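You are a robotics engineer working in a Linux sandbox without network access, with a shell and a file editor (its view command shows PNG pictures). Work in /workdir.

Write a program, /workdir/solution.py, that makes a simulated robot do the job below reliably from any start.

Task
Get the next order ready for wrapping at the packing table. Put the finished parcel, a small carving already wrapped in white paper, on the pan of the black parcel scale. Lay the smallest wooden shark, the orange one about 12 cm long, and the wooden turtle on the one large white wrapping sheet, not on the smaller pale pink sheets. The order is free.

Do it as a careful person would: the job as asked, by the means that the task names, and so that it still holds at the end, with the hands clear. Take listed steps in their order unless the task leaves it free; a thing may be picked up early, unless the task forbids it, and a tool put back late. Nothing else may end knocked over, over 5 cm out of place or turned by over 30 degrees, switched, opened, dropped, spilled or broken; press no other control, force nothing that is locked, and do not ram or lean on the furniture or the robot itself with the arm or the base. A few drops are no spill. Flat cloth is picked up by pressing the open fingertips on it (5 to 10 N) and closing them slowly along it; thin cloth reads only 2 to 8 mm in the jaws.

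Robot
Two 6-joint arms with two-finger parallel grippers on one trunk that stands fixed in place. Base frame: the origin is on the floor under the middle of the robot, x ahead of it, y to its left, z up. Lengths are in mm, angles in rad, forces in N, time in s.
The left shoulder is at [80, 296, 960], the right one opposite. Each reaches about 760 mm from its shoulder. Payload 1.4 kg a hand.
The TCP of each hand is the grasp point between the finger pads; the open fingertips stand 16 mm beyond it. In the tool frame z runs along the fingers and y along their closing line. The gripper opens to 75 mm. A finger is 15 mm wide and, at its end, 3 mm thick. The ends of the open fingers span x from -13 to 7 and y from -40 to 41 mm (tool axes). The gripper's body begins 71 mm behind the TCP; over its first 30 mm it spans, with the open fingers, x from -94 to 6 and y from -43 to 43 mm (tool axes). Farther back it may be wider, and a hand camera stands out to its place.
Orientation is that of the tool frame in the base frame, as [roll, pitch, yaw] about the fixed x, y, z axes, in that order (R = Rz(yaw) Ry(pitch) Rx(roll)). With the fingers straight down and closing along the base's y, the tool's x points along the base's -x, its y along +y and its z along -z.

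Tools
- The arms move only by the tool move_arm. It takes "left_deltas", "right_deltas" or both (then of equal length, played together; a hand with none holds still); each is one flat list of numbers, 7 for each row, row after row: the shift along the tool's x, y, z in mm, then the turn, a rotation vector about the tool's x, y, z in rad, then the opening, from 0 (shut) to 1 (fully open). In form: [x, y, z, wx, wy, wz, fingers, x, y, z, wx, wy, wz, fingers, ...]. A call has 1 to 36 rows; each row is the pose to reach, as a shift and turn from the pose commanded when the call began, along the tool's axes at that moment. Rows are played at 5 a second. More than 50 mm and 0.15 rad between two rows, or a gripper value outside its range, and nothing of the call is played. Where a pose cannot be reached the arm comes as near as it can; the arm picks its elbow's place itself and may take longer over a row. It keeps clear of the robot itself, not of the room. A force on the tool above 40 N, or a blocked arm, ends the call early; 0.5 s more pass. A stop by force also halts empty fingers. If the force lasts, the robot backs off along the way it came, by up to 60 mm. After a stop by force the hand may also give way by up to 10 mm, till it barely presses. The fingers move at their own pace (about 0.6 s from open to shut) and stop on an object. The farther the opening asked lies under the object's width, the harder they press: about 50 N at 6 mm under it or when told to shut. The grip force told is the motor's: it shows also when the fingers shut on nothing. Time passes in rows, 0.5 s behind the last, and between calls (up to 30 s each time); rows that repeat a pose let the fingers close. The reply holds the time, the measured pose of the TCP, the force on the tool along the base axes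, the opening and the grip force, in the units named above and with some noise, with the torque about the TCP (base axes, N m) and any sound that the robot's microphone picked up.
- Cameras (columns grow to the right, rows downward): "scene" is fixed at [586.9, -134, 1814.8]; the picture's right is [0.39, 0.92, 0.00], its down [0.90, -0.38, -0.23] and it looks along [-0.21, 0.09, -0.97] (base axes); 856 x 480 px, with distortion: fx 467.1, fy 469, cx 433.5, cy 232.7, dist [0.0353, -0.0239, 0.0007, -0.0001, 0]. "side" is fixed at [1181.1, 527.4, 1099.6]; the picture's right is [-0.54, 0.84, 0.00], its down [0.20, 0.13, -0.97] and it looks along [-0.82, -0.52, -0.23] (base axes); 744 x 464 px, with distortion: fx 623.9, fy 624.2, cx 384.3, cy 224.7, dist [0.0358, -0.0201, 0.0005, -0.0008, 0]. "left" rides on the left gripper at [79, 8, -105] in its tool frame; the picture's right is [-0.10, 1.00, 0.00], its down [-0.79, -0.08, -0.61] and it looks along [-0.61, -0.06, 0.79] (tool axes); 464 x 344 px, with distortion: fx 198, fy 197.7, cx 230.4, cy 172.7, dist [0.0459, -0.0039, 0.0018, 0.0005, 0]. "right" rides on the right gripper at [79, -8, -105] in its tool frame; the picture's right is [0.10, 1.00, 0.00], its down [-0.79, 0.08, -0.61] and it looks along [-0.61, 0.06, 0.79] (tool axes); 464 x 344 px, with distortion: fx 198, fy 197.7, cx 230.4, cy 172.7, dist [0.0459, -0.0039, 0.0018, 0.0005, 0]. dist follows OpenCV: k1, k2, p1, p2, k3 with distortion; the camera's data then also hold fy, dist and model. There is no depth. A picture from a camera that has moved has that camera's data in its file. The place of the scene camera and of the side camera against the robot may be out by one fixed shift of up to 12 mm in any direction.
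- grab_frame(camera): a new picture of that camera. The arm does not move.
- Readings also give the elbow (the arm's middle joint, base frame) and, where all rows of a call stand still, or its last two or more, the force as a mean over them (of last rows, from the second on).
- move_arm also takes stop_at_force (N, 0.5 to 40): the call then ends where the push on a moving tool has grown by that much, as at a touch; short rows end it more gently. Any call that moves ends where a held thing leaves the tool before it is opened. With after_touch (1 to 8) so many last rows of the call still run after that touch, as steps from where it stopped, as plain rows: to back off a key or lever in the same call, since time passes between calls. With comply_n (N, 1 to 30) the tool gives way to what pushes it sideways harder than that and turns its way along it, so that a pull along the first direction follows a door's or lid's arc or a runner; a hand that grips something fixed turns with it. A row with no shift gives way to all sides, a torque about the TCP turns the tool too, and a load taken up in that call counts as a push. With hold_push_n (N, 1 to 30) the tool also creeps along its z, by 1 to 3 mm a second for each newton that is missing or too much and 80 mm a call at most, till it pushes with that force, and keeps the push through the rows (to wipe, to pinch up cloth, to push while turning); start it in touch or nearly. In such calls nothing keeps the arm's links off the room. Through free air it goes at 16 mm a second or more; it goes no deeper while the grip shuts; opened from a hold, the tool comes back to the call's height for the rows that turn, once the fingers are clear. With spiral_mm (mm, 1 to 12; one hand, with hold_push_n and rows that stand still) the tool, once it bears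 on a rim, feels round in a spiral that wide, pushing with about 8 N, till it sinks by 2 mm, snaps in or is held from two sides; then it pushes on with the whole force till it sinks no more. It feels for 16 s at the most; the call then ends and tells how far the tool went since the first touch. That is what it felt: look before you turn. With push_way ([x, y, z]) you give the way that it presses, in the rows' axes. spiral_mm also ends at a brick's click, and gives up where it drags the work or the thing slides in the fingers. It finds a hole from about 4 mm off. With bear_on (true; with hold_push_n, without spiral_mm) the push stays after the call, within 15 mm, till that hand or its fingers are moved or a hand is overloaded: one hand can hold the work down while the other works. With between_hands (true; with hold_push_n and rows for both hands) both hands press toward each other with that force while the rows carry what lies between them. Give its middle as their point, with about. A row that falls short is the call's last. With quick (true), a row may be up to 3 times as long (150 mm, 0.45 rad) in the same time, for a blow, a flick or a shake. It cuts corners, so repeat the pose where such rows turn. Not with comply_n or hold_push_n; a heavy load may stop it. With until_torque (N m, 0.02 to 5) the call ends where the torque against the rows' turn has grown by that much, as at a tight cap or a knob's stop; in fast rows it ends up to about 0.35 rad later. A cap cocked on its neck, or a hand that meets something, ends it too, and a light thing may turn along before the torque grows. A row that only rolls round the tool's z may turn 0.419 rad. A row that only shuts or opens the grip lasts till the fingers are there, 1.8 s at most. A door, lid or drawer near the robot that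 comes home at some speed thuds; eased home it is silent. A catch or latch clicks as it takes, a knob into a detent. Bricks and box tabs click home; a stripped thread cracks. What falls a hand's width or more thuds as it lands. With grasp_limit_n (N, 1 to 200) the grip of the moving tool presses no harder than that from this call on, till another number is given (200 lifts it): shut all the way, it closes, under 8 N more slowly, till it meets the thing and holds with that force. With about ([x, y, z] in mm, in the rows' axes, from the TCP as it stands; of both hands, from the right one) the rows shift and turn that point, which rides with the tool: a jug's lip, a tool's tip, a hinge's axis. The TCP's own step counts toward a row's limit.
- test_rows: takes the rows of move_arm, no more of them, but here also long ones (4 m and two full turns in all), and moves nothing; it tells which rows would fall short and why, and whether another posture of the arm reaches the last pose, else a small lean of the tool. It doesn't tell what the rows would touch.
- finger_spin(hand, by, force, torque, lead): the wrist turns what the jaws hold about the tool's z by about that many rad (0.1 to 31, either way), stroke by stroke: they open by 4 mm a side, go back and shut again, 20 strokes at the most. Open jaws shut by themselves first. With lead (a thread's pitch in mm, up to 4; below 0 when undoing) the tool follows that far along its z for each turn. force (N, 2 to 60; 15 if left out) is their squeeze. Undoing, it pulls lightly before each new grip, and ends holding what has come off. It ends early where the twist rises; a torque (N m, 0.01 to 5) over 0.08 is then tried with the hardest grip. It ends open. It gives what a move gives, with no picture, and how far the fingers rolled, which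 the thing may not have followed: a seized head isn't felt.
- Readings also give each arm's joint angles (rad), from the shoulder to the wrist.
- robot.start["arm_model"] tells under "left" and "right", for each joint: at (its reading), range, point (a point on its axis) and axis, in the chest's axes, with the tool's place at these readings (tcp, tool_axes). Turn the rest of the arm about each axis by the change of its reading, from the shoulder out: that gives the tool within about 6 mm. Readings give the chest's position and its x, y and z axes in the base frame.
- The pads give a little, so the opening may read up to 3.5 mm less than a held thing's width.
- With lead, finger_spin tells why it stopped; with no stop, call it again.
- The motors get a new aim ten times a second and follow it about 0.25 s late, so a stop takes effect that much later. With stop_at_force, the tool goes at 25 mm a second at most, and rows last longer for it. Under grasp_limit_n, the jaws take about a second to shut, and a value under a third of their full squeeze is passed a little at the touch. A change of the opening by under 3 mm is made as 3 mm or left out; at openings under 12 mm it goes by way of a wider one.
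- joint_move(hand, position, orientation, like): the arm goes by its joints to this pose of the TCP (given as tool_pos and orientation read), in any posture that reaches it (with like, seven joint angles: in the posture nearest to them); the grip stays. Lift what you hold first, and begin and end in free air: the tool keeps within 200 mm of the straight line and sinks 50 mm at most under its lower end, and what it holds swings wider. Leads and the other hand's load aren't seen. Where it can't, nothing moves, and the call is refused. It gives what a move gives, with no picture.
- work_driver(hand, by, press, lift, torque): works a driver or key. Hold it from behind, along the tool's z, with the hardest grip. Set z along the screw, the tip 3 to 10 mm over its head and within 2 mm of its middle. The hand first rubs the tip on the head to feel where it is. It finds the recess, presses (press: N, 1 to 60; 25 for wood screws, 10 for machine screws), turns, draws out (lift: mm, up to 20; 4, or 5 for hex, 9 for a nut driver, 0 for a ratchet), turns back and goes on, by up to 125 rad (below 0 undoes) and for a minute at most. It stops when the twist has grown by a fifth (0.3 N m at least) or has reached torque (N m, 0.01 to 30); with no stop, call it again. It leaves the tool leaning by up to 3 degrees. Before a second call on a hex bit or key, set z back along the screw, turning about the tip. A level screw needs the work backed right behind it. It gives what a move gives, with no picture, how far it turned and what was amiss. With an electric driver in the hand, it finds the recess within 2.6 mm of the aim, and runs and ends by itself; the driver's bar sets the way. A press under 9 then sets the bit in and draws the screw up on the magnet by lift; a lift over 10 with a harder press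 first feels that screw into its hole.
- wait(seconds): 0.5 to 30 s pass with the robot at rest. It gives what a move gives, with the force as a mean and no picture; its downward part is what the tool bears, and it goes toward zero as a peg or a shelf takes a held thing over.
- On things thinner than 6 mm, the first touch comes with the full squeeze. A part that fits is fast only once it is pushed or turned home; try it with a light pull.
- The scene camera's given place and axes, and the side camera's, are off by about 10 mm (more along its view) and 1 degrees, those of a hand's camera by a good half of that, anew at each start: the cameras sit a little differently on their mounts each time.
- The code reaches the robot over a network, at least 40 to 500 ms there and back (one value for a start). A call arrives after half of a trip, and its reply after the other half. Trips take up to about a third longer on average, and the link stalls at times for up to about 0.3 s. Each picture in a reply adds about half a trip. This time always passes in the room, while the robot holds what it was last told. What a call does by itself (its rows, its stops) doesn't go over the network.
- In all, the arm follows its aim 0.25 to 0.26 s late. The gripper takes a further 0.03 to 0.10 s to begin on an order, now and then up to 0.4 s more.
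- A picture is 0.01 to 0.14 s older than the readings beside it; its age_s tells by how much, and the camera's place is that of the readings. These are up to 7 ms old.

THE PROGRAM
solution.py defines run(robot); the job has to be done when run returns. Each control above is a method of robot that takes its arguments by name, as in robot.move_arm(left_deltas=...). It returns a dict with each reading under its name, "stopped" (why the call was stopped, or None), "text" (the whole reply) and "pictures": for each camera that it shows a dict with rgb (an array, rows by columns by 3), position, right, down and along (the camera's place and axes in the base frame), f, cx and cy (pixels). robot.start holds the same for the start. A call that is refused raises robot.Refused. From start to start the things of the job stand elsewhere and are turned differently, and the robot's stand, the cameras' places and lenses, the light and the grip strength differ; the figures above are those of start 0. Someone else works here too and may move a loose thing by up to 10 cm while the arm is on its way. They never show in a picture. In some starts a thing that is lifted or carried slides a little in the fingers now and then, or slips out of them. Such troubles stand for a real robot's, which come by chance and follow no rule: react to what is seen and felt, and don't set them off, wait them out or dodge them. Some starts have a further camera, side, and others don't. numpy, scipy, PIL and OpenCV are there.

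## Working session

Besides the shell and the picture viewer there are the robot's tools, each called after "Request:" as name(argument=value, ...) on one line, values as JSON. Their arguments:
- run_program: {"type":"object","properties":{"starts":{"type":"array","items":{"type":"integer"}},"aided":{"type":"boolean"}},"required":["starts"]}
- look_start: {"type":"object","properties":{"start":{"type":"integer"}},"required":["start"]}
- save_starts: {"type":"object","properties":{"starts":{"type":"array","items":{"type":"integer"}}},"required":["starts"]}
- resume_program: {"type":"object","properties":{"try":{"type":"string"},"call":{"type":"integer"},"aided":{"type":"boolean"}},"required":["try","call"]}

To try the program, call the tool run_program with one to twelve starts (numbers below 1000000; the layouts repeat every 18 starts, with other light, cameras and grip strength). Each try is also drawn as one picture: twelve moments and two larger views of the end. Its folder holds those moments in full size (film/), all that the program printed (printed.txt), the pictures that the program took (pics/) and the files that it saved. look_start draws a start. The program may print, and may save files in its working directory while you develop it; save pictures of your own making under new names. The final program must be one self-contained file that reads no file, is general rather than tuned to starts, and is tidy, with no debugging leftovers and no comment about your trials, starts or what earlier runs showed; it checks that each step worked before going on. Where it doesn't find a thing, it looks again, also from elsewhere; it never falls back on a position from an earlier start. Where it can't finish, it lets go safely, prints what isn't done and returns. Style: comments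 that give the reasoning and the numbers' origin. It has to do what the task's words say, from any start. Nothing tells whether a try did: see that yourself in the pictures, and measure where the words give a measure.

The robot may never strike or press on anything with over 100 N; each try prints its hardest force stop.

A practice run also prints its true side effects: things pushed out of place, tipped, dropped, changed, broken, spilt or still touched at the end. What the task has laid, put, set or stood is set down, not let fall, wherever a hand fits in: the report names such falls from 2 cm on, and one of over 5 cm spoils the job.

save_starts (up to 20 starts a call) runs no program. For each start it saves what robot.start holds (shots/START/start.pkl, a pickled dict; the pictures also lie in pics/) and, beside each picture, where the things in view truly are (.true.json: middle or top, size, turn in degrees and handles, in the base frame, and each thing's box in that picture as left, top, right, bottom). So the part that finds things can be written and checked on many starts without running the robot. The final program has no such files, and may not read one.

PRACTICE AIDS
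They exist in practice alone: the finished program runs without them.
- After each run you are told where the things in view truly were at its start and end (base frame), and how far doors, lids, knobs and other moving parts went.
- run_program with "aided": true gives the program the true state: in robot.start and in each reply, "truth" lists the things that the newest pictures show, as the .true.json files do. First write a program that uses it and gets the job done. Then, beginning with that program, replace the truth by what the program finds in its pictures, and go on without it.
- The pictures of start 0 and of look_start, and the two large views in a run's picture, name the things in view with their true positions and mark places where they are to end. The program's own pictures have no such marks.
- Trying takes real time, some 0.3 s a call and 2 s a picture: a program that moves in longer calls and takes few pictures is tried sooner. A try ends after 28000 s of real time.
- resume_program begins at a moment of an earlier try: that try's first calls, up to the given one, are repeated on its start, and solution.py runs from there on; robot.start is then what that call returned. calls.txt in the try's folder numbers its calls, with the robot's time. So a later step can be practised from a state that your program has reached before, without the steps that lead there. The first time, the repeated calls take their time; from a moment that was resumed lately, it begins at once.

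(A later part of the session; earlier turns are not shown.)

```bash
cd /workdir; sed -n 1,430p solution.py
```

```text
"""Gets an order ready at the packing table.

The parcel goes on the pan of the scale (right hand); the small shark and the
turtle go on the white sheet (left hand).  The scene camera says roughly where
things are.  It and the arm's readings are both off by a centimetre or more, so
each grip is aimed with the hand's own camera, by fitting the thing's outline.
After every step the table is looked at again, and whatever is not in its place
is taken up anew.  Lengths are in mm, angles in rad, all in the base frame.
"""
from dataclasses import dataclass, field
from itertools import product

import cv2
import numpy as np
from scipy import ndimage
from scipy.spatial.transform import Rotation

TABLE_Z = 750.0                   # the table's top; the hand's camera measures it again before each grip
UP = np.array([0.0, 0.0, 1.0])
DEG = np.pi / 180


def turn(vector):
    """The rotation matrix of a rotation vector."""
    return Rotation.from_rotvec(vector).as_matrix()


def turn_of(matrix):
    """The rotation vector of a rotation matrix."""
    return Rotation.from_matrix(matrix).as_rotvec()


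def unit(vectors):
    return vectors / np.maximum(np.linalg.norm(vectors, axis=-1, keepdims=True), 1e-9)


def wrap(angle, period=2 * np.pi):
    return (angle + period / 2) % period - period / 2


@dataclass
class Pose:
    """A place and the three axes there (as columns)."""
    at: np.ndarray
    axes: np.ndarray

    @staticmethod
    def lying(x, y, yaw, z=TABLE_Z):
        return Pose(np.array([x, y, z], float), turn(yaw * UP))

    @property
    def yaw(self):
        return np.arctan2(self.axes[1, 0], self.axes[0, 0])

    def place(self, points):
        """Points given in this frame, in the base frame."""
        return np.asarray(points, float) @ self.axes.T + self.at

    def local(self, points):
        """Points given in the base frame, in this frame."""
        return (np.asarray(points, float) - self.at) @ self.axes

    def __matmul__(self, other):
        """A pose given in this frame, in the base frame."""
        return Pose(self.place(other.at), self.axes @ other.axes)

    def inverse(self):
        return Pose(-self.at @ self.axes, self.axes.T)

    def shifted(self, by):
        return Pose(self.at + by, self.axes)


# ---------------------------------------------------------------- the things

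@dataclass(eq=False)
class Shape:
    """What the cameras look for: x along its length, z up from what it lies on.

    Each part is the hull of some ellipsoids, given as x, y, z and three radii.
    The sizes are taken from pictures of the things.
    """
    parts: list
    cues: dict                    # measures of View in which it stands out, and the least step of a clear edge
    panels: list = ()             # paler faces within the outline, whose rims show as well
    faint: bool = False           # whether it may lie on its own colour, so that any sharp edge has to do

    def __post_init__(self):
        self.balls = balls = np.concatenate(self.parts)
        self.radius = (np.hypot(balls[:, 0], balls[:, 1]) + balls[:, 3:5].min(axis=1)).max()
        self.height = (balls[:, 2] + balls[:, 5]).max()


@dataclass(eq=False)
class Thing:
    """A thing on the table, and how to take it."""
    name: str
    shapes: list                  # one for each way in which it can lie
    least_share: tuple            # of its outline that must lie on edges: for the scene camera, for a hand's
    width: float = 0.0            # across it, where it is gripped
    opening: float = 1.0          # of the fingers as they come down round it
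    grip_at: tuple = (0.0,)       # places along it that the fingers can take, the best first
    tip_height: float = 3.5       # of the fingertips over what it lies on; a carving is widest 10 mm up
    leeway: tuple = (6, 6, 2)     # how far the grip may be out along it, across it and in height

    def __post_init__(self):
        self.radius = max(shape.radius for shape in self.shapes)
        self.height = max(shape.height for shape in self.shapes)
        # Its footprint: the point that stands out farthest in each of 16 directions.
        balls = np.concatenate([shape.balls for shape in self.shapes])
        angles = np.linspace(0, 2 * np.pi, 16, endpoint=False)
        ways = np.c_[np.cos(angles), np.sin(angles), 0 * angles]
        points = (balls[:, None, :3] * [1, 1, 0] + balls[:, None, 3:] * ways).reshape(-1, 3)
        self.footprint = points[(points @ ways.T).argmax(axis=0)]


def limb(*balls):
    """The parts between each of these ellipsoids and the next."""
    return [np.array(pair) for pair in zip(balls, balls[1:])]


def both_sides(parts):
    return [np.multiply(part, [1, side, 1, 1, 1, 1]) for part in parts for side in (1, -1)]


def box(xs, width, zs, corner, slope=0.0):
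    """A box with rounded upright edges, from and to these x and z, rising along x by the slope."""
    half = width / 2 - corner
    return [np.array([[x, y, z + slope * x, corner, corner, 0.5] for x, y, z in
                      product((xs[0] + corner, xs[1] - corner), (-half, half), (zs[0] + 0.5, zs[1] - 0.5))])]


def on_its_side(parts, middle):
    """The same parts rolled a quarter turn to the right, about a lengthwise axis at this height."""
    return [part[:, [0, 2, 1, 3, 5, 4]] * [1, -1, 1, 1, 1, 1] + [0, middle, middle, 0, 0, 0] for part in parts]


WOOD = {"wood": 0.15}
SHARK_PARTS = [                   # body, back fin, side fin, tail
    *limb([39.6, -2.2, 12.1, 9.7, 6.5, 5.7], [23.4, -0.9, 11.1, 16.6, 11.1, 8.7],
          [-6.6, 0.1, 10.4, 18, 9.7, 8.9], [-42.2, -1.3, 12, 8.8, 3.8, 3.5]),
    *limb([16.7, -5.9, 23.6, 3.5, 3.3, 0.8], [15.4, -8.3, 37.3, 0.8, 1.1, 0.8]),
    *limb([26.7, 8.7, 10.5, 9.3, 3.5, 2.4], [15.3, 27.5, 2.3, 0.7, 2.3, 1.9]),
    *limb([-54.4, -1.5, 24.9, 0.7, 1.7, 0.8], [-46.8, -0.1, 13.8, 3.2, 3.1, 6], [-53.4, 1.5, 1.2, 0.8, 0.9, 0.8])]
TURTLE_PARTS = [                  # shell, head, front flippers, hind flippers
    np.array([[0, 0, 9.8, 29.4, 22.4, 10.9]]),
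    *limb([25.4, 0, 7.7, 4.4, 5, 3.4], [38.6, 0, 11.2, 5.7, 5.8, 4.6]),
    *both_sides(limb([20.1, 17.8, 5.7, 5.4, 5.9, 3.2], [21.7, 31.8, 3.4, 5, 3.4, 3.3], [11.1, 42, 0, 1.4, 0.8, 0.7])),
    *both_sides(limb([-22.3, 14.4, 5.6, 6.8, 5.7, 2.3], [-31.4, 21, 2.7, 6.4, 1.1, 1.9]))]
PARCEL_PARTS = [np.r_[box((-59, 59), 48, (0, 28), 3)[0], [[0, 0, 31.5, 10, 10, 0.5]]]]      # the fold makes a hump

# The shark is taken behind its fins; the turtle across its shell, between the flippers.
SHARK = Thing("shark", [Shape(SHARK_PARTS, WOOD), Shape(on_its_side(SHARK_PARTS, 11), WOOD)], (0.77, 0.7),
              width=22, opening=0.7, grip_at=(-2,))
TURTLE = Thing("turtle", [Shape(TURTLE_PARTS, WOOD)], (0.72, 0.7), width=46, opening=0.92, grip_at=(-2,))
PARCEL = Thing("parcel", [Shape(PARCEL_PARTS, {"paper": 0.03}, panels=box((-58, 58), 47, (26, 27), 3), faint=True)],
               (0.68, 0.7), width=50, grip_at=(0, -10, 10, -20, 20, -30, 30), tip_height=8, leeway=(12, 7, 4))
SCALE = Thing("scale", [Shape(box((-110, 110), 170, (0, 16.5), 17, slope=0.03), {"black": 0.15},
                              panels=box((-98, -73), 61, (15.5, 16.5), 1, slope=0.03))], (0.47, 0.6))
PAN = np.array([17.0, 0.0, 17.0])            # the pan's middle on the scale, whose display is at -x
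# Faces whose colour is checked: x, y, z of the middle, half the length and half the width.
PARCEL_TOP, SCALE_TOP, DISPLAY = (0, 0, 30, 50, 18), (0, 0, 18, 100, 75), (-85, 0, 18, 9, 26)
BACK = (0, 0, 12, 25, 4)                     # of either carving
# The corners of the white sheet round its middle; it is cut askew.
SHEET = np.array([[-117, -227], [-163, 147], [-152, 201], [153, 224], [169, 170], [121, -208]])
ORDER = (PARCEL, SHARK, TURTLE)

# One finger in the tool's frame, fully open, as the hand's camera sees it.
FINGER = [np.array([[*corner, 0.3, 0.3, 0.3] for corner in part]) for part in (
    [(6.5, 38, 16), (6.5, 40.1, 16), (-5.2, 38, 15.4), (6.5, 45, -11), (-56, 38, -55)],
    [(6.5, 45, -11), (6.5, 58.6, -42.5), (-56, 38, -55)],
    [(6.5, 58.6, -42.5), (6.5, 62.1, -55), (-56, 38, -55)])]
FINGERS = Shape(both_sides(FINGER), {"dark": 0.3})


# ---------------------------------------------------------------- pictures

class View:
    """A picture, the camera's place, and the colour measures used on it.

    Ratios of the colours change little with light and shade.  The cloth is
    pinkish: white paper is less red and less yellow than it, the wood far redder.
    """

    def __init__(self, picture, close=False):
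        self.close = close        # whether it is a hand's, whose shade falls on what it shows
        axes = np.stack([picture["right"], picture["down"], picture["along"]], axis=1)
        self.camera = Pose(np.array(picture["position"], float), turn(turn_of(axes)))
        self.focal = np.array([picture["f"], picture.get("fy", picture["f"])], float)
        self.centre = np.array([picture["cx"], picture["cy"]], float)
        self.dist = np.array(picture.get("dist", np.zeros(5)), float)
        # The 4 keeps the grain of dark pixels out of the ratios.
        rgb = cv2.GaussianBlur(picture["rgb"].astype(np.float32), (0, 0), 0.8) + 4
        red, green, blue = cv2.split(np.log(rgb))
        self.red = red - green
        self.light = green - np.percentile(green, 90)      # about 0 on the lit cloth
        self.sharp = sharp_edges(self.light)
        # For finding edges: differences over the brightness round about, which
        # a blurred edge crosses half way just where it truly lies.
        around = cv2.GaussianBlur(rgb[..., 1], (0, 0), 6)
        self.wood = (rgb[..., 0] - 1.1 * rgb[..., 1]) / around
        self.dark = -rgb[..., 1] / around
        self.black = -np.exp(self.light)
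        # A hand's shade reddens what it looks at.  Black is as colourless as paper, but darker than any shade.
        self.paper = np.interp(self.light, [-2.5, -1.25, 0], [-0.3, 0.1 * close, 0]) - self.red - 0.5 * (green - blue)
        self.clear = np.zeros_like(green)                  # 1 where the room can be seen
        self.clear[2:-2, 2:-2] = 1

    def flat(self, points):
        """Points as a pinhole camera of focal length 1 sees them."""
        local = self.camera.local(points)
        return local[..., :2] / np.maximum(local[..., 2:], 1.0)

    def project(self, points):
        flat = self.flat(points)
        x, y = flat[..., 0], flat[..., 1]
        r2 = np.minimum(x * x + y * y, 3.0)                # the lens model folds back far outside the picture
        k1, k2, p1, p2, k3 = self.dist
        gain = 1 + r2 * (k1 + r2 * (k2 + r2 * k3))
        bent = np.stack([x * gain + 2 * p1 * x * y + p2 * (r2 + 2 * x * x),
                         y * gain + 2 * p2 * x * y + p1 * (r2 + 2 * y * y)], axis=-1)
        return bent * self.focal + self.centre

    def on_level(self, flat, z):
        """Where the rays through these points of the pinhole picture meet the height z."""
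        rays = np.c_[flat, np.ones(len(flat))] @ self.camera.axes.T
        return self.camera.at + rays * (z - self.camera.at[2]) / np.minimum(rays[:, 2:], -0.05)

    def cues(self, shape, pixels):
        """The shape's measures at these pixels, scaled so that a step of 1 is a clear edge."""
        return np.stack([sample(getattr(self, name), pixels) / step for name, step in shape.cues.items()])

    def on_face(self, measure, pose, face):
        """A measure's values all over a level face of a thing that lies in this pose."""
        x, y, z, length, width = face
        steps = np.linspace(-1, 1, 13)
        return sample(measure, self.project(pose.place(level_grid(x + length * steps, y + width * steps, z))))

    def hull(self, points):
        """The polygon round these points in the picture."""
        return cv2.convexHull(self.project(points).clip(-5000, 5000).astype(np.int32))

    def hide(self, points, margin):
        """Marks what lies behind the hull of these points as not seen."""
        cv2.fillConvexPoly(self.clear, self.hull(points), 0)
        cv2.polylines(self.clear, [self.hull(points)], True, 0, 2 * margin + 1)


def sample(image, pixels):
    """The picture's values at these pixels, 0 outside it."""
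    return ndimage.map_coordinates(image, [pixels[..., 1], pixels[..., 0]], order=1)


def slope(image):
    """The rise from column to column and from row to row, as complex numbers."""
    rows, columns = np.gradient(image)
    return columns + 1j * rows


def sharp_edges(light):
    """Sharp edges as complex numbers: their strength (0 to 1), and their angle doubled.

    Doubling lets either side be the paler.  White on white, an edge is a step
    of a few per cent.  That of a shadow is far stronger, but soft: blurring
    the picture hardly flattens it.
    """
    fine, soft = slope(light), slope(cv2.GaussianBlur(light, (0, 0), 2.5))
    strength = np.tanh(np.maximum(np.abs(fine) - 1.25 * np.abs(soft), 0) / 0.006)      # the grain is about 0.003
    return ndimage.gaussian_filter(strength * np.exp(2j * np.angle(fine)), 1.2)


def level_grid(xs, ys, z):
    return np.stack(np.meshgrid(xs, ys, [z], indexing="ij"), axis=-1)[:, :, 0]


# ---------------------------------------------------------------- fitting outlines

@dataclass
class Doubt:
    """How far a camera's height (mm) and tilt (rad) may be out, and how much less of an outline will do."""
    height: float
    tilt: float
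    lenience: float = 0.0


SCENE_DOUBT = Doubt(10, 0.02)           # the scene camera is out by about 10 mm and 1 degree,
HAND_DOUBT = Doubt(12, 0.05)            # a hand by up to a centimetre and 2 to 6 degrees
# Where a thing is expected, or has just been seen, there is little to mistake for it.
AIM_DOUBT = Doubt(12, 0.05, 0.1)
TRACK_DOUBT = Doubt(6, 0.02, 0.25)


@dataclass(order=True)
class Fit:
    """A pose, and the share of the outline that lies on edges there."""
    share: float
    pose: Pose = field(compare=False)


def rim(parts, pose, view, spacing):
    """Points of these parts that lie on their outline in this view, and the outward normals in the picture."""
    eye = pose.local(view.camera.at)
    angles = np.linspace(0, 2 * np.pi, 28, endpoint=False)[:, None, None]
    hulls, points, normals, owners = [], [], [], []
    for number, part in enumerate(parts):
        # Scaled to a unit ball, an ellipsoid's rim is the circle that the eye's tangents touch.
        towards = unit((eye - part[:, :3]) / part[:, 3:])
        across = unit(np.cross(towards, [0.36, 0.48, 0.8]))
        rims = part[:, :3] + part[:, 3:] * (np.cos(angles) * across + np.sin(angles) * np.cross(towards, across))
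        rims = rims.reshape(-1, 3)
        flat = view.flat(pose.place(rims)) * view.focal
        order = cv2.convexHull(flat.astype(np.float32), returnPoints=False)[:, 0]
        order = np.r_[order, order[0]]
        sides = np.diff(flat[order], axis=0)
        run = np.r_[0, np.cumsum(np.linalg.norm(sides, axis=1))]
        steps = np.linspace(0, run[-1], int(np.clip(run[-1] / spacing, 4, 200)), endpoint=False)
        outward = unit(sides[:, ::-1] * [1, -1])
        hulls.append((outward, (outward * flat[order[:-1]]).sum(axis=1)))
        points.append(np.stack([np.interp(steps, run, column) for column in rims[order].T], axis=1))
        normals.append(outward[np.searchsorted(run, steps, side="right") - 1])
        owners.append(np.full(len(steps), number))
    points, normals, owners = map(np.concatenate, (points, normals, owners))
    flat = view.flat(pose.place(points)) * view.focal
    free = np.ones(len(points), bool)
    for number, (outward, reach) in enumerate(hulls):
        # Where two parts share a stretch of outline, the earlier one keeps it.
        free &= (flat @ outward.T - reach).max(axis=1) > np.where(owners > number, 0.3, -0.3)
    return points[free], normals[free]


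def outline(shape, pose, view, spacing=3.0):
    """The rim of the shape and of its panels, with a point every so many pixels."""
    points, normals = rim(shape.parts, pose, view, spacing)
    if shape.panels:
        inner, inward = rim(shape.panels, pose, view, spacing)
        points, normals = np.r_[points, inner], np.r_[normals, -inward]
    return points, normals


def edges_near(shape, view, pixels, normals, reach):
    """How far along each normal the shape's edge lies (pixels), and how clear it is (0 to 1)."""
    offsets = np.arange(-reach - 1.5, reach + 1.6, 0.5)
    spots = pixels[:, None] + offsets[:, None] * normals[:, None]
    profiles = view.cues(shape, spots)
    step = (profiles[..., :-6] - profiles[..., 6:]).max(axis=0)      # inside less outside, 3 pixels apart
    if shape.faint:               # a sharp edge counts if it runs within about 30 degrees of the outline
        sharp = sample(view.sharp, spots[:, 3:-3]) * (normals @ [1, -1j])[:, None] ** 2
        step = np.maximum(step, 5 * sharp.real - 2 * np.abs(sharp))
    offsets = offsets[3:-3]
    # A faint edge close by beats a strong one far off.
    best = (np.tanh(step / 2) * np.exp(-0.5 * (offsets / reach) ** 2)).argmax(axis=1)
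    around = np.maximum(step, 0) ** 3 * (np.abs(offsets - offsets[best, None]) <= 1.5) + 1e-12
    return (around @ offsets) / around.sum(axis=1), step[np.arange(len(best)), best].clip(0, 1)


def refine(shape, pose, view, expected, spreads):
    """Fits the outline to the picture, from a pose near the right one.

    The spreads tell how far the pose may be from the expected one: three along
    the base's axes, then three about the thing's own.
    Hidden stretches of the outline count 0.4, neither for nor against the fit.
    """
    swell, share = 0.0, 0.0       # blur makes an outline wider or narrower all round
    stiffness = np.r_[spreads, 0.5] ** -2.0
    close = np.linalg.norm(pose.at - view.camera.at) < 160           # there a millimetre is over a pixel
    for reach in (16, 12) * int(close) + (8, 6, 4, 3, 3, 2.5):
        local, normals = outline(shape, pose, view)
        points = pose.place(local)
        pixels = view.project(points)
        seen = (sample(view.clear, pixels + 2 * normals) > 0.99) & (sample(view.clear, pixels - 2 * normals) > 0.99)
        if seen.sum() < max(15, 0.4 * len(seen)):
            return Fit(0.0, pose)
        points, pixels, normals = points[seen], pixels[seen], normals[seen]
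        miss, clearness = edges_near(shape, view, pixels + swell * normals, normals, reach)
        share = (np.sum(clearness * (np.abs(miss) < 1.5)) + 0.4 * np.sum(~seen)) / len(seen)
        by_shift = ((view.project(points + np.eye(3)[:, None]) - pixels) * normals).sum(axis=-1).T
        slopes = np.c_[by_shift, np.cross(points - pose.at, by_shift) @ pose.axes, np.ones(len(points))]
        wanted = np.r_[expected.at - pose.at, turn_of(pose.axes.T @ expected.axes), -swell]
        change = np.zeros(7)
        for _ in range(4):
            # Neighbouring points err alike, so each counts as good to 1.5 pixels only.
            weights = clearness / (1 + ((miss - slopes @ change) / (reach / 3)) ** 2) / 1.5 ** 2
            change = np.linalg.solve(slopes.T * weights @ slopes + np.diag(stiffness),
                                     slopes.T * weights @ miss + stiffness * wanted)
        pose = Pose(pose.at + change[:3], pose.axes @ turn(change[3:6]))
        swell += change[6]
    # A fit that has to strain the height or tilt has probably caught a wrong edge.
    return Fit(share - 0.015 * np.sum(stiffness[:6] * wanted[:6] ** 2), pose)


def edge_plans(shape, view, grid):
    """The edges under a level grid as complex numbers that point outward, and the factor on each plan's angles."""
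    pixels = view.project(grid)
    plans = [(-3 * slope(ndimage.gaussian_filter(cue, 1)), 1) for cue in view.cues(shape, pixels)]
    if shape.faint:
        sharp = sample(ndimage.gaussian_filter(view.sharp, 1), pixels)
        normals = np.sqrt(sharp).real * slope(pixels[..., 0]) + np.sqrt(sharp).imag * slope(pixels[..., 1])
        plans.append((5 * ndimage.gaussian_filter(np.abs(sharp) * np.exp(2j * np.angle(normals)), 1), 2))
    seen = ndimage.minimum_filter(sample(view.clear, pixels), 5)
    return [(np.exp(1j * np.angle(plan)) * np.tanh(np.abs(plan)) * seen, factor) for plan, factor in plans]


def channels(numbers):
    """Complex numbers as a picture of two channels, for OpenCV."""
    return np.stack([numbers.real, numbers.imag], axis=-1).astype(np.float32)


def search(shape, view, near, radius, yaws, count):
    """The level poses round a point whose outlines best follow edges in the picture, best first."""
    pitch, half = shape.radius / 20, 30           # cells of the plan view, and half a pattern in cells
    level = near[2] + shape.height / 3
    dx, dy = (pitch * np.arange(-cells, cells + 1) for cells in (radius / pitch * np.ones(2)).astype(int) + half)
    grid = level_grid(near[0] + dx, near[1] + dy, level)
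    plans = [(channels(plan), factor) for plan, factor in edge_plans(shape, view, grid)]
    scores = []
    for yaw in yaws:
        pose = Pose(near, turn(yaw * UP))
        points, normals = outline(shape, pose, view, pitch * view.focal[0] / np.linalg.norm(near - view.camera.at))
        flat = view.flat(pose.place(points))
        spots = view.on_level(flat, level)
        along = view.on_level(flat + 1e-3 * normals[:, ::-1] * [-1, 1], level) - spots
        cells = np.rint((spots - near)[:, :2] / pitch).clip(-half, half).astype(int) + half
        matches = []
        for plan, factor in plans:
            pattern = np.zeros((2 * half + 1, 2 * half + 1), complex)
            np.add.at(pattern, tuple(cells.T), (unit(along) @ [1, -1j, 0]) ** factor / len(cells))
            matches.append(cv2.matchTemplate(plan, channels(pattern), cv2.TM_CCORR))
        scores.append(np.max(matches, axis=0))
    best_yaw, score = np.argmax(scores, axis=0), np.max(scores, axis=0)
    peaks = np.argwhere((score == ndimage.maximum_filter(score, 7)) & (score >= 0.6 * score.max()))
```

View /workdir/runs/031_start503/film.png

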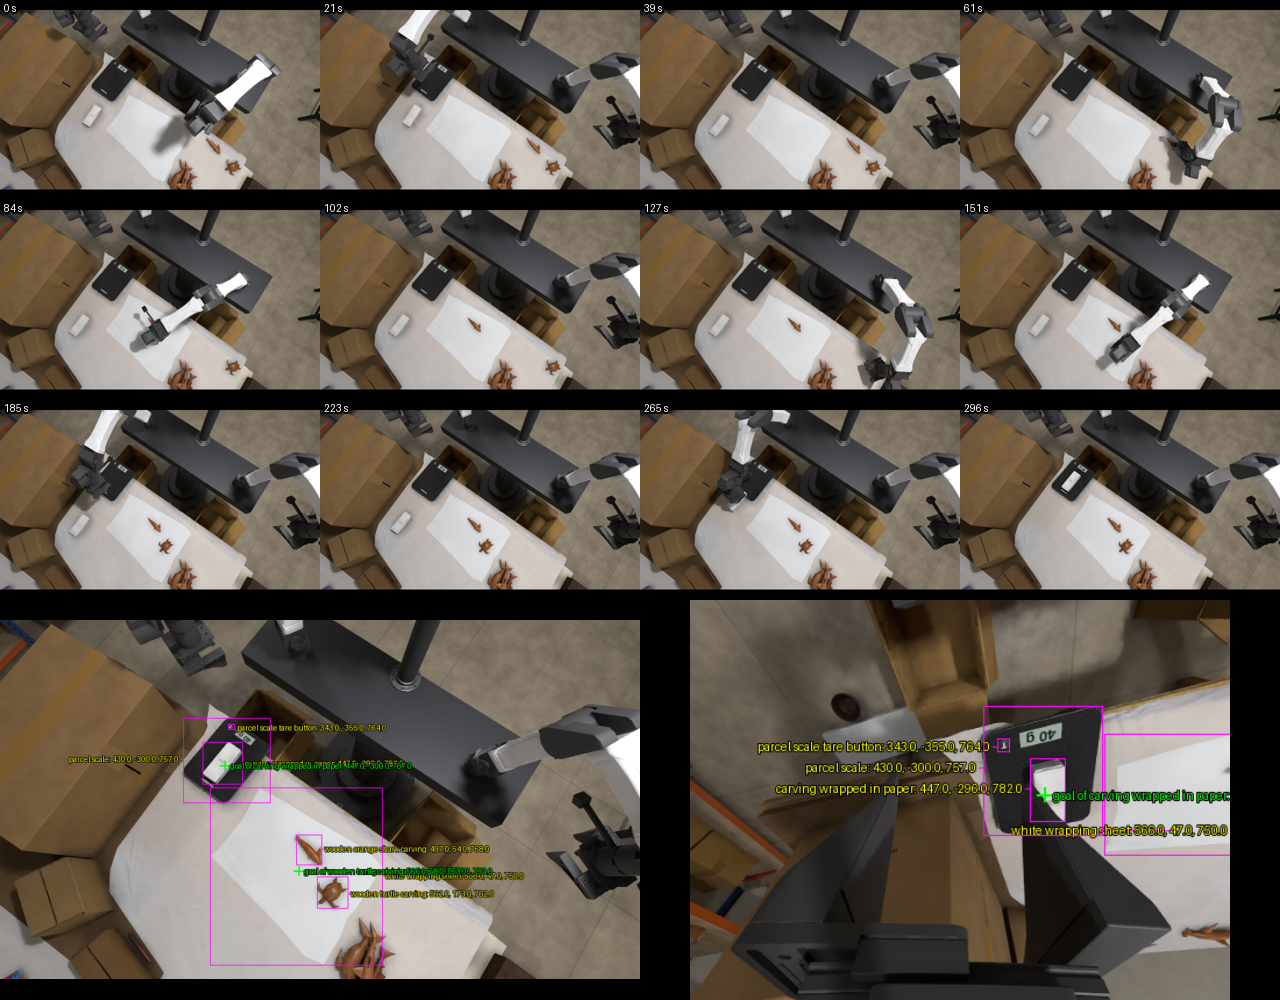

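```bash
cd /workdir; sed -n 430,860p solution.py
```

```text
    peaks = np.argwhere((score == ndimage.maximum_filter(score, 7)) & (score >= 0.6 * score.max()))
    peaks = peaks[np.argsort(-score[tuple(peaks.T)])[:count]]
    return [Pose(near + [dx[i + half], dy[j + half], 0], turn(yaws[best_yaw[i, j]] * UP)) for i, j in peaks]


def has_its_colours(thing, view, pose):
    """Whether what lies within an outline is like the thing.  A carving's outline tells that already."""
    def usual(measure, face):
        return np.median(view.on_face(measure, pose, face))

    if thing is PARCEL:           # neither the black scale nor brown cardboard
        return usual(view.light, PARCEL_TOP) > -1.35 and usual(view.paper, PARCEL_TOP) > -0.3
    if thing is SCALE:            # its display is about three times as bright as its body; a dark box has none
        return usual(view.light, DISPLAY) - usual(view.light, SCALE_TOP) > 0.6 and usual(view.red, SCALE_TOP) < 0.25
    return True


def lies_free(shape, view, pose):
    """Whether the wood ends at a carving's outline.  The small shark's also fits within a bigger one in the heap."""
    points, normals = outline(shape, pose, view)
    beyond = 6 * view.focal[0] / np.linalg.norm(pose.at - view.camera.at)        # 6 mm in pixels
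    back = np.percentile(view.on_face(view.red, pose, BACK), 75)                 # a gleam makes some of it paler
    # Wood is redder than the cloth by over 0.3.  Shade and the other carving may account for a quarter.
    return np.mean(sample(view.red, view.project(pose.place(points)) + beyond * normals) > back - 0.2) < 0.25


def find(thing, view, near, radius, doubt, yaw=None):
    """The fits of the thing that are good enough, within the radius of a point on what it lies on.

    Without a yaw the thing may lie any way round.
    """
    spreads = [30, 30, doubt.height, doubt.tilt, doubt.tilt, 0.3]
    fits = []
    for shape in thing.shapes:
        if yaw is None:
            roughs = search(shape, view, near, radius, np.arange(0, 360, 10) * DEG, 10 if shape.faint else 5)
            # The rough search easily mistakes head for tail, and the sides of the nearly square scale for its ends.
            flips = np.arange(0, 360, 90 if thing is SCALE else 180) * DEG
            guesses = []
            areas = [(rough.at, shape.radius / 2.5, rough.yaw + flip) for rough, flip in product(roughs, flips)]
        else:
            guesses, areas = [Pose(near, turn(yaw * UP))], [(near, radius, yaw)]
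        for at, within, middle in areas:
            guesses += search(shape, view, at, within, middle + np.arange(-12, 13, 4) * DEG, 5 if shape.faint else 3)
        refined = [refine(shape, guess, view, guess, spreads) for guess in guesses]
        fits += [fit for fit in refined if yaw is not None or shape.cues != WOOD or lies_free(shape, view, fit.pose)]
    least = thing.least_share[view.close] - doubt.lenience
    return [fit for fit in fits if fit.share > least and has_its_colours(thing, view, fit.pose)]


# ---------------------------------------------------------------- the table

CELL = 3.0                                                  # about a pixel of the scene camera
XS, YS = np.arange(190, 1000, CELL), np.arange(-600, 750, CELL)      # a little more than the arms reach
MIDDLE, EXTENT = np.array([570.0, 90.0, TABLE_Z]), np.array([330, 590])      # of where things are looked for
HEAP_HEIGHT = 65.0                # of the big carvings that are not in the order
CARTON_HEIGHT = 275.0             # the big carton stands along the cloth's right edge,
CARTON_GAP = 38.0                 # this far from it
PALEST = 0.15                     # the most that a parcel's brightness adds to the share of its outline


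def largest_patch(mask, least_width):
    """The largest piece of the mask, without what is narrower than so many mm."""
    disc = cv2.getStructuringElement(cv2.MORPH_ELLIPSE, (int(least_width / CELL) | 1,) * 2)
    labels, _ = ndimage.label(cv2.morphologyEx(mask.astype(np.uint8), cv2.MORPH_OPEN, disc))
    return labels == 1 + np.bincount(labels.ravel(), minlength=2)[1:].argmax()


def hull_of(cells):
    """The mask of the convex hull of these cells (row, column)."""
    mask = np.zeros((len(XS), len(YS)), np.uint8)
    if len(cells):
        cv2.fillConvexPoly(mask, cv2.convexHull(np.rint(cells[:, ::-1]).astype(np.int32)), 1)
    return mask > 0


def depth_in(mask):
    """For each cell, how far inside the mask it lies (mm); below 0 outside."""
    if not mask.any():
        return np.full(mask.shape, -1000.0)
    return CELL * (ndimage.distance_transform_edt(mask) - ndimage.distance_transform_edt(~mask))


def white_sheet(cloth, whiteness):
    """The depth inside the white sheet, or None.  The pink sheets are redder and smaller.

    In strong light some of the cloth is as white, so only what lies within
    the best fit of the sheet's outline counts.
    """
    core = ndimage.binary_erosion(cloth, iterations=4)
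    if not core.any():
        return None
    # Carried on beyond the cloth, so that the cloth's own border makes no edge.
    _, nearest = ndimage.distance_transform_edt(~core, return_indices=True)
    whiteness = cv2.GaussianBlur(whiteness, (0, 0), 1.5)[tuple(nearest)]
    low, high = np.percentile(whiteness[cloth], [45, 92])      # the sheet is a sixth to a half of the cloth in view
    white = np.tanh((2 * whiteness - low - high) / (high - low + 1e-3)).astype(np.float32)
    steps = cloth * (white - cv2.blur(white, (15, 15)) + 0.02 * white)      # above 0 just inside a white rim
    fits, half = [], int(300 / CELL)
    for yaw in np.arange(0, 360, 3) * DEG:
        corners = SHEET @ turn(yaw * UP)[:2, :2].T / CELL
        inside = hull_of(corners + half)[:2 * half + 1, :2 * half + 1].astype(np.float32)
        scores = cv2.filter2D(steps, -1, inside, borderType=cv2.BORDER_CONSTANT)
        fits.append((scores.max(), corners + np.unravel_index(scores.argmax(), scores.shape)))
    within = hull_of(max(fits, key=lambda fit: fit[0])[1])
    sheet = hull_of(np.argwhere(largest_patch(within & ndimage.binary_fill_holes(cloth & (white > 0)), 70)))
    return depth_in(sheet) if sheet.sum() * CELL ** 2 > 250 ** 2 else None      # half of it


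class Table:
    """A plan of the table from one picture: the cloth, the sheet, the things and what is in the way.

    The plan is drawn where the camera puts things; `shift` leads from there to
    where the hands find them.
    """

    def __init__(self, view, doubt, earlier=None):
        self.shift = np.zeros(3)
        # A hand's camera is turned forward, and shows things large enough only within 25 cm of that.
        self.area = (view.on_level(np.array([[0, -0.35]]), TABLE_Z)[0], 250) if view.close else (MIDDLE, EXTENT)
        self.level = TABLE_Z          # the table's height by the readings of the hand that has last looked
        pixels = view.project(level_grid(XS, YS, TABLE_Z))
        seen = sample(view.clear, pixels) > 0.99
        light, red = sample(view.light, pixels), cv2.GaussianBlur(sample(view.red, pixels), (0, 0), 1.5)
        # The floor, the cartons and the scale are all darker than the cloth by over a quarter.
        pale = seen & (light > np.percentile(light[seen], 80) - 0.3)
        cloth_red = np.median(red[pale])
        cloth = largest_patch(pale & (red < cloth_red + 0.1), 20)
        self.top = depth_in(hull_of(np.argwhere(cloth)))
        if view.close:            # the hand's shade can cut the cloth in two
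            self.top = np.maximum(self.top, earlier.top)
        self.sheet = white_sheet(cloth, 0.2 * light + sample(view.paper, pixels))
        self.poses = {}
        self.find_scale(view, doubt, earlier.poses.get(SCALE) if earlier else None)
        self.find_order(view, doubt)
        # Seen aslant, the top of the heap lies beside its foot, so both heights are drawn.
        high_red = sample(view.red, view.project(level_grid(XS, YS, TABLE_Z + HEAP_HEIGHT / 2)))
        self.wood = (np.maximum(red, high_red) > cloth_red + 0.2) & (self.top > 45)
        self.obstacles = {thing: self.obstacle(thing, pose) for thing, pose in self.poses.items()}
        self.draw_heap(self.poses, 25)
        self.obstacles["carton"] = depth_in(self.carton(cloth)), TABLE_Z + CARTON_HEIGHT
        if earlier:
            self.shift = earlier.shift

    def draw_heap(self, things, margin):
        """All wood counts as the heap, but for what lies within the margin of these things."""
        for thing in things:
            self.wood &= self.obstacles[thing][0] < -margin
        self.obstacles["heap"] = depth_in(ndimage.binary_opening(self.wood)), TABLE_Z + HEAP_HEIGHT

    def carton(self, cloth):
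        """The mask of where the big carton stands.  It is as brown as the floor, so the cloth's edge has to tell."""
        rows = cloth.any(axis=1)
        if not rows.any():
            return cloth
        right_edge = np.percentile(YS[cloth[rows].argmax(axis=1)], 20)
        if SCALE in self.poses:   # a shadow can cut off the cloth's edge, which lies 2 cm beyond the scale
            right_edge = min(right_edge, self.poses[SCALE].place(SCALE.footprint)[:, 1].min() - 15)
        near_edge = np.percentile(XS[cloth[:, cloth.any(axis=0)].argmax(axis=0)], 30)
        return (XS[:, None] > near_edge + 30) & (YS < right_edge - CARTON_GAP)

    def find_scale(self, view, doubt, known):
        """The scale stands at a corner of the cloth and hides that corner, so it counts as part of the table."""
        fits = find(SCALE, view, known.at, 110, doubt, known.yaw) if known else find(SCALE, view, *self.area, doubt)
        # Glare or a dark background can hide half of its outline, so how black it is inside counts as much.
        fits = [Fit(fit.share + np.mean(view.on_face(view.light, fit.pose, SCALE_TOP) < -0.7), fit.pose)
                for fit in fits if self.inside(fit.pose.at) > -65]
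        # A parcel can hide too much of the outline; then the last look at the scale holds.
        scale = max(fits).pose if fits else known
        if scale:
            self.poses[SCALE] = Pose.lying(*scale.at[:2], scale.yaw)
            corners = self.cells(self.poses[SCALE].place(SCALE.footprint))
            self.top = depth_in(hull_of(np.r_[np.argwhere(self.top > 0), corners]))

    def find_order(self, view, doubt):
        """Looks on the table alone: beyond it lie other carvings, dark boxes and the white arms."""
        if self.top.max() <= 0:
            return
        room = view.hull(level_grid(XS, YS, TABLE_Z)[self.top > -60])
        view.clear *= cv2.fillConvexPoly(np.zeros_like(view.clear), room, 1)
        doubt = Doubt(doubt.height, doubt.tilt, PALEST)        # a parcel's paleness may make up for that much
        for thing in ORDER:
            fits = [fit for fit in find(thing, view, *self.area, doubt) if self.bears(fit.pose, TABLE_Z)]
            if SCALE in self.poses:
                pan = self.poses[SCALE].place(PAN)
                fits += [fit for fit in find(thing, view, pan, 130, doubt) if self.bears(fit.pose, pan[2])]
            if thing is PARCEL:
                fits = [Fit(fit.share + self.paleness(view, fit.pose), fit.pose) for fit in fits]
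            if fits and max(fits).share > thing.least_share[view.close]:
                pose = max(fits).pose
                self.poses[thing] = Pose.lying(*pose.at[:2], pose.yaw, self.floor_at(pose.at))

    def paleness(self, view, pose):
        """How much it speaks for a parcel there that its top is brighter than what is round it.

        It is about 10 % brighter than the cloth, and as bright as the sheet.  The outline
        alone also suits corners of sheets and the streaked strip along the table's edge.
        """
        if view.close:            # a hand that looks casts its shade on it
            return 0.0
        top, around = view.on_face(view.light, pose, PARCEL_TOP), view.on_face(view.light, pose, (0, 0, 0, 110, 110))
        paler = np.median(top) - max(np.percentile(around, 75), -0.35)       # on the scale there is little cloth near
        inside = self.inside(pose.at)
        paler = min(paler, PALEST if inside > 20 else 0)       # the cloth's own corner is paler than the floor too
        return paler + (3 * min(paler - 0.05, 0) if inside < 95 else 0)      # the sheet lies farther in

    def bears(self, pose, level):
        """Whether a thing could lie there at that height.  At the scale's rim either height will do."""
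        around = pose.at + 15 * np.array([[1, 1, 0], [1, -1, 0], [-1, 1, 0], [-1, -1, 0]])
        return self.inside(pose.at) > -15 and level in map(self.floor_at, around)

    def inside(self, point):
        """How far inside the table's edge a point lies."""
        return self.read(self.top, point[None])[0]

    def cells(self, points):
        """The rows and columns of the plan under these points."""
        return (points[..., :2] - self.shift[:2] - [XS[0], YS[0]]) / CELL

    def read(self, plan, points):
        """A map's values under these points."""
        cells = self.cells(points)
        return ndimage.map_coordinates(plan, [cells[..., 0], cells[..., 1]], order=1, mode="nearest")

    def obstacle(self, thing, pose):
        """The depth inside a thing's footprint, and the height of its top."""
        return depth_in(hull_of(self.cells(pose.place(thing.footprint)))), pose.at[2] + thing.height

    def where(self, thing):
        """Where the hands will find a thing."""
        return self.poses[thing].shifted(self.shift)

    def enter(self, thing, pose):
        """Notes where a hand has seen a thing."""
        self.poses[thing] = pose.shifted(-self.shift)
        self.obstacles[thing] = self.obstacle(thing, pose)
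        if thing is not SCALE:
            self.level = TABLE_Z + pose.at[2] - self.floor_at(pose.at)

    def floor_at(self, point):
        """The height on which a thing lies there."""
        if SCALE in self.poses and (np.abs(self.where(SCALE).local(point)) < SCALE.footprint.max(axis=0))[:2].all():
            return TABLE_Z + PAN[2]
        return TABLE_Z

    def gaps(self, points, radii, but):
        """The least gap between each set of balls and all that stands on the table, but for some things."""
        gaps = [np.maximum(-self.read(depth, points), points[..., 2] - top) - radii
                for key, (depth, top) in self.obstacles.items() if key not in but]
        return np.min(gaps, axis=(0, -1))

    def in_place(self, thing):
        """Whether a thing is seen to lie where the task wants it."""
        if thing not in self.poses:
            return False
        pose = self.where(thing)
        if thing is PARCEL:       # the pan is 140 mm square, so its middle is then well on it
            return SCALE in self.poses and np.linalg.norm(self.where(SCALE).local(pose.at)[:2] - PAN[:2]) < 30
        return self.sheet is not None and self.read(self.sheet, pose.place(thing.footprint)).min() > 0


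# ---------------------------------------------------------------- the arms
#
# A stance of a hand is x, y, z of the TCP, then yaw, lean and roll.  With all
# three at 0 the fingers point down and close along y, the camera behind them.
# Lean tips the fingers forward about their closing line, which adds reach.

DOWN = np.diag([-1.0, 1.0, -1.0])
# Out of the scene camera's way, and with the gripper's body above the carton.
PARKED = {"left": np.array([170, 535, 1000, 65 * DEG, 0, 0]), "right": np.array([255, -410, 1000, -20 * DEG, 0, 0])}
# The hand as balls (x, y, z, radius in the tool's frame): finger bases and rail, camera, wrist.
HAND = np.array([*[[x, y, z, 4] for x, z in product((-90, -42, 2), (-59, -81)) for y in (-70, 70)],
                 [79, 0, -105, 26], [-44, 0, -166, 42]], float)


class Setback(Exception):
    """A step has not worked; the hand lets go, and the table is looked at anew."""


class Slip(Setback):
    """The hand has lost what it held."""


def axes_of(stances):
    angles = stances[..., 3:] * [1, -1, 1]
    return Rotation.from_euler("ZYX", angles.reshape(-1, 3)).as_matrix().reshape(*angles.shape, 3) @ DOWN


def pose_of(stance):
    return Pose(stance[:3], axes_of(stance))


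def carried(stances, points):
    """Where points of the tool's frame are in each of these stances."""
    return stances[..., None, :3] + points @ np.swapaxes(axes_of(stances), -1, -2)


def raised(stances, height):
    return stances + [0, 0, height, 0, 0, 0]


def drawn_back(stances, height):
    """Back along the fingers till so much higher: what lay between them stays in the camera's view."""
    along = axes_of(stances)[..., 2]
    return stances + np.concatenate([along * height / along[..., 2:], 0 * along], axis=-1)


class Arm:
    """One arm.  Its joints are soft, so every move is reckoned from where it was last read."""

    def __init__(self, robot, side):
        self.robot, self.side = robot, side
        self.shoulder = np.array(robot.start["chest position"], float) + [60, 300 if side == "left" else -300, 0]
        self.opening = 1.0
        self.held = None
        self.slant = np.eye(3)              # how the readings are tilted against the true hand
        self.eye, self.eye_share = None, 0.35      # the camera in the tool's frame, and how well that is known
        self.note(robot.start)

    def note(self, reply):
        axes = Rotation.from_euler("xyz", reply[f"{self.side}_orientation"]).as_matrix()
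        self.reading = Pose(np.array(reply[f"{self.side}_tool_pos"], float), axes)
        self.width = reply[f"{self.side}_grip_width"]

    @property
    def pose(self):
        return Pose(self.reading.at, self.slant.T @ self.reading.axes)

    @property
    def stance(self):
        angles = Rotation.from_matrix(self.pose.axes @ DOWN).as_euler("ZYX") * [1, -1, 1]
        return self.unwound(np.r_[self.reading.at, angles])

    def unwound(self, stances):
        """The same stances, their yaw within half a turn of the way the arm points."""
        out = stances[..., :2] - self.shoulder[:2]
        bearing = np.arctan2(out[..., 1], out[..., 0])
        stances = stances.astype(float)
        stances[..., 3] = bearing + wrap(stances[..., 3] - bearing)
        return stances

    def slack(self, stances):
        """How far each stance is from the nearest limit of the arm (mm; a rad counts 200).

        Lengths and ranges are those of robot.start["arm_model"].
        """
        axes = self.slant @ axes_of(stances)
        wrist = stances[..., :3] - axes @ [44, 0, 166.3] - self.shoulder
        radius = np.hypot(wrist[..., 0], wrist[..., 1])
        outward = wrist * [1, 1, 0] / radius[..., None]
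        fingers = axes[..., 2]
        pitch = np.arctan2(-fingers[..., 2], (fingers * outward).sum(axis=-1))
        sideways = np.arcsin((fingers * np.cross(UP, outward)).sum(axis=-1).clip(-1, 1))
        under = -np.sin(pitch)[..., None] * outward - np.cos(pitch)[..., None] * UP
        spin = np.arctan2((under * axes[..., 1]).sum(axis=-1), (under * axes[..., 0]).sum(axis=-1))
        ahead, above = radius - 20 - 74 * np.cos(pitch), wrist[..., 2] + 74 * np.sin(pitch)
        span, upper, fore = np.hypot(ahead, above), 264.0, 252.3
        droop = np.arccos(((span ** 2 + fore ** 2 - upper ** 2) / (2 * span * fore)).clip(-1, 1))
        nod = pitch + np.arctan2(above, ahead) - droop - 0.24
        # Nearer than 180 mm to the shoulder's axis the camera would meet the arm's foot.
        near = np.hypot(*np.moveaxis(stances[..., :2] - self.shoulder[:2], -1, 0)) - 180
        return np.min([upper + fore - span, near, 200 * (1.536 - np.abs(nod)),
                       200 * (1.5 - np.abs(sideways)), 200 * (2.059 - np.abs(spin))], axis=0)

    def play(self, poses, **options):
        """Moves through these poses of the readings, one a row."""
        steps = [self.reading.inverse() @ pose for pose in poses]
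        rows = [float(number) for step in steps for number in (*step.at, *turn_of(step.axes), self.opening)]
        try:
            reply = self.robot.move_arm(**{f"{self.side}_deltas": rows}, **options)
        except self.robot.Refused as refusal:
            raise Setback(f"a move was refused: {refusal}") from refusal
        self.note(reply)
        if self.held and (self.width < 0.5 * self.held.width or "left the tool" in (reply["stopped"] or "")):
            self.held = None
            raise Slip("it slipped out of the fingers")
        if reply["stopped"]:
            raise Setback(reply["stopped"])

    def move(self, goal, pace=35, leg=400):
        """Goes straight to a stance, at `pace` mm a row, taking a new reading every `leg` mm."""
        start, goal = self.stance, self.unwound(goal)
        rows = int(max(np.linalg.norm((goal - start)[:3]) / pace, np.abs(goal - start)[3:].sum() / 0.12)) + 1
        done = 0
        for part in np.array_split(np.arange(rows), -(-rows // min(20, int(leg / pace)))):
            done += len(part)
            stances = np.linspace(self.stance, start + (goal - start) * done / rows, len(part) + 1)[1:]
            poses = [Pose(stance[:3], self.slant @ axes_of(stance)) for stance in stances]
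            self.play(poses + poses[-1:])

    def trim(self, goal, within):
        """Makes up for what friction leaves short: ahead of the hand, across it and in height.

        What is near enough is left alone, for a joint that turns back sticks
        at first, and the others then carry the hand off sideways.
        """
        level, aim = turn(goal[3] * UP), self.reading.at
        for _ in range(4):
            short = (goal[:3] - self.reading.at) @ level
            short[np.abs(short) <= within] = 0
            if not short.any():
                return
            if self.reading.at[2] - aim[2] > 28:   # more than friction accounts for
                raise Setback("the hand rests on something")
            aim = aim + level @ short
            steps = np.linspace(0, level @ short, int(np.linalg.norm(short) / 10) + 2)
            self.play([self.reading.shifted(step) for step in (*steps[1:], steps[-1])])

    def settle(self, goal, within, pace=15):
        self.move(goal, pace)
        self.trim(goal, within)

    def set_fingers(self, opening, rows=3, **options):
        self.opening = opening
        self.play([self.reading] * rows, **options)

    def touch_down(self, expected):
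        """Sinks in small steps till the readings fall behind, and takes that push off again.

        5 mm behind is a push of about 4 N.  Well above the expected height, friction is
        the likelier cause: it holds the arm back by up to 8 mm, and by twice that on
        the first centimetre, where joints that have been lifting have to turn back.
        """
        behind, top = 0.0, self.reading.at[2]
        for _ in range(45):
            before = self.reading.at[2]
            self.play([self.reading.shifted(-3 * UP)] * 2)
            height = self.reading.at[2]
            behind = 0.0 if before - height > 2 else behind + 3 - (before - height)
            if behind > (5 if height < expected + 6 else 14 if height < top - 10 else 25):
                self.play([self.reading.shifted((behind + 3) * UP)] * 2)
```

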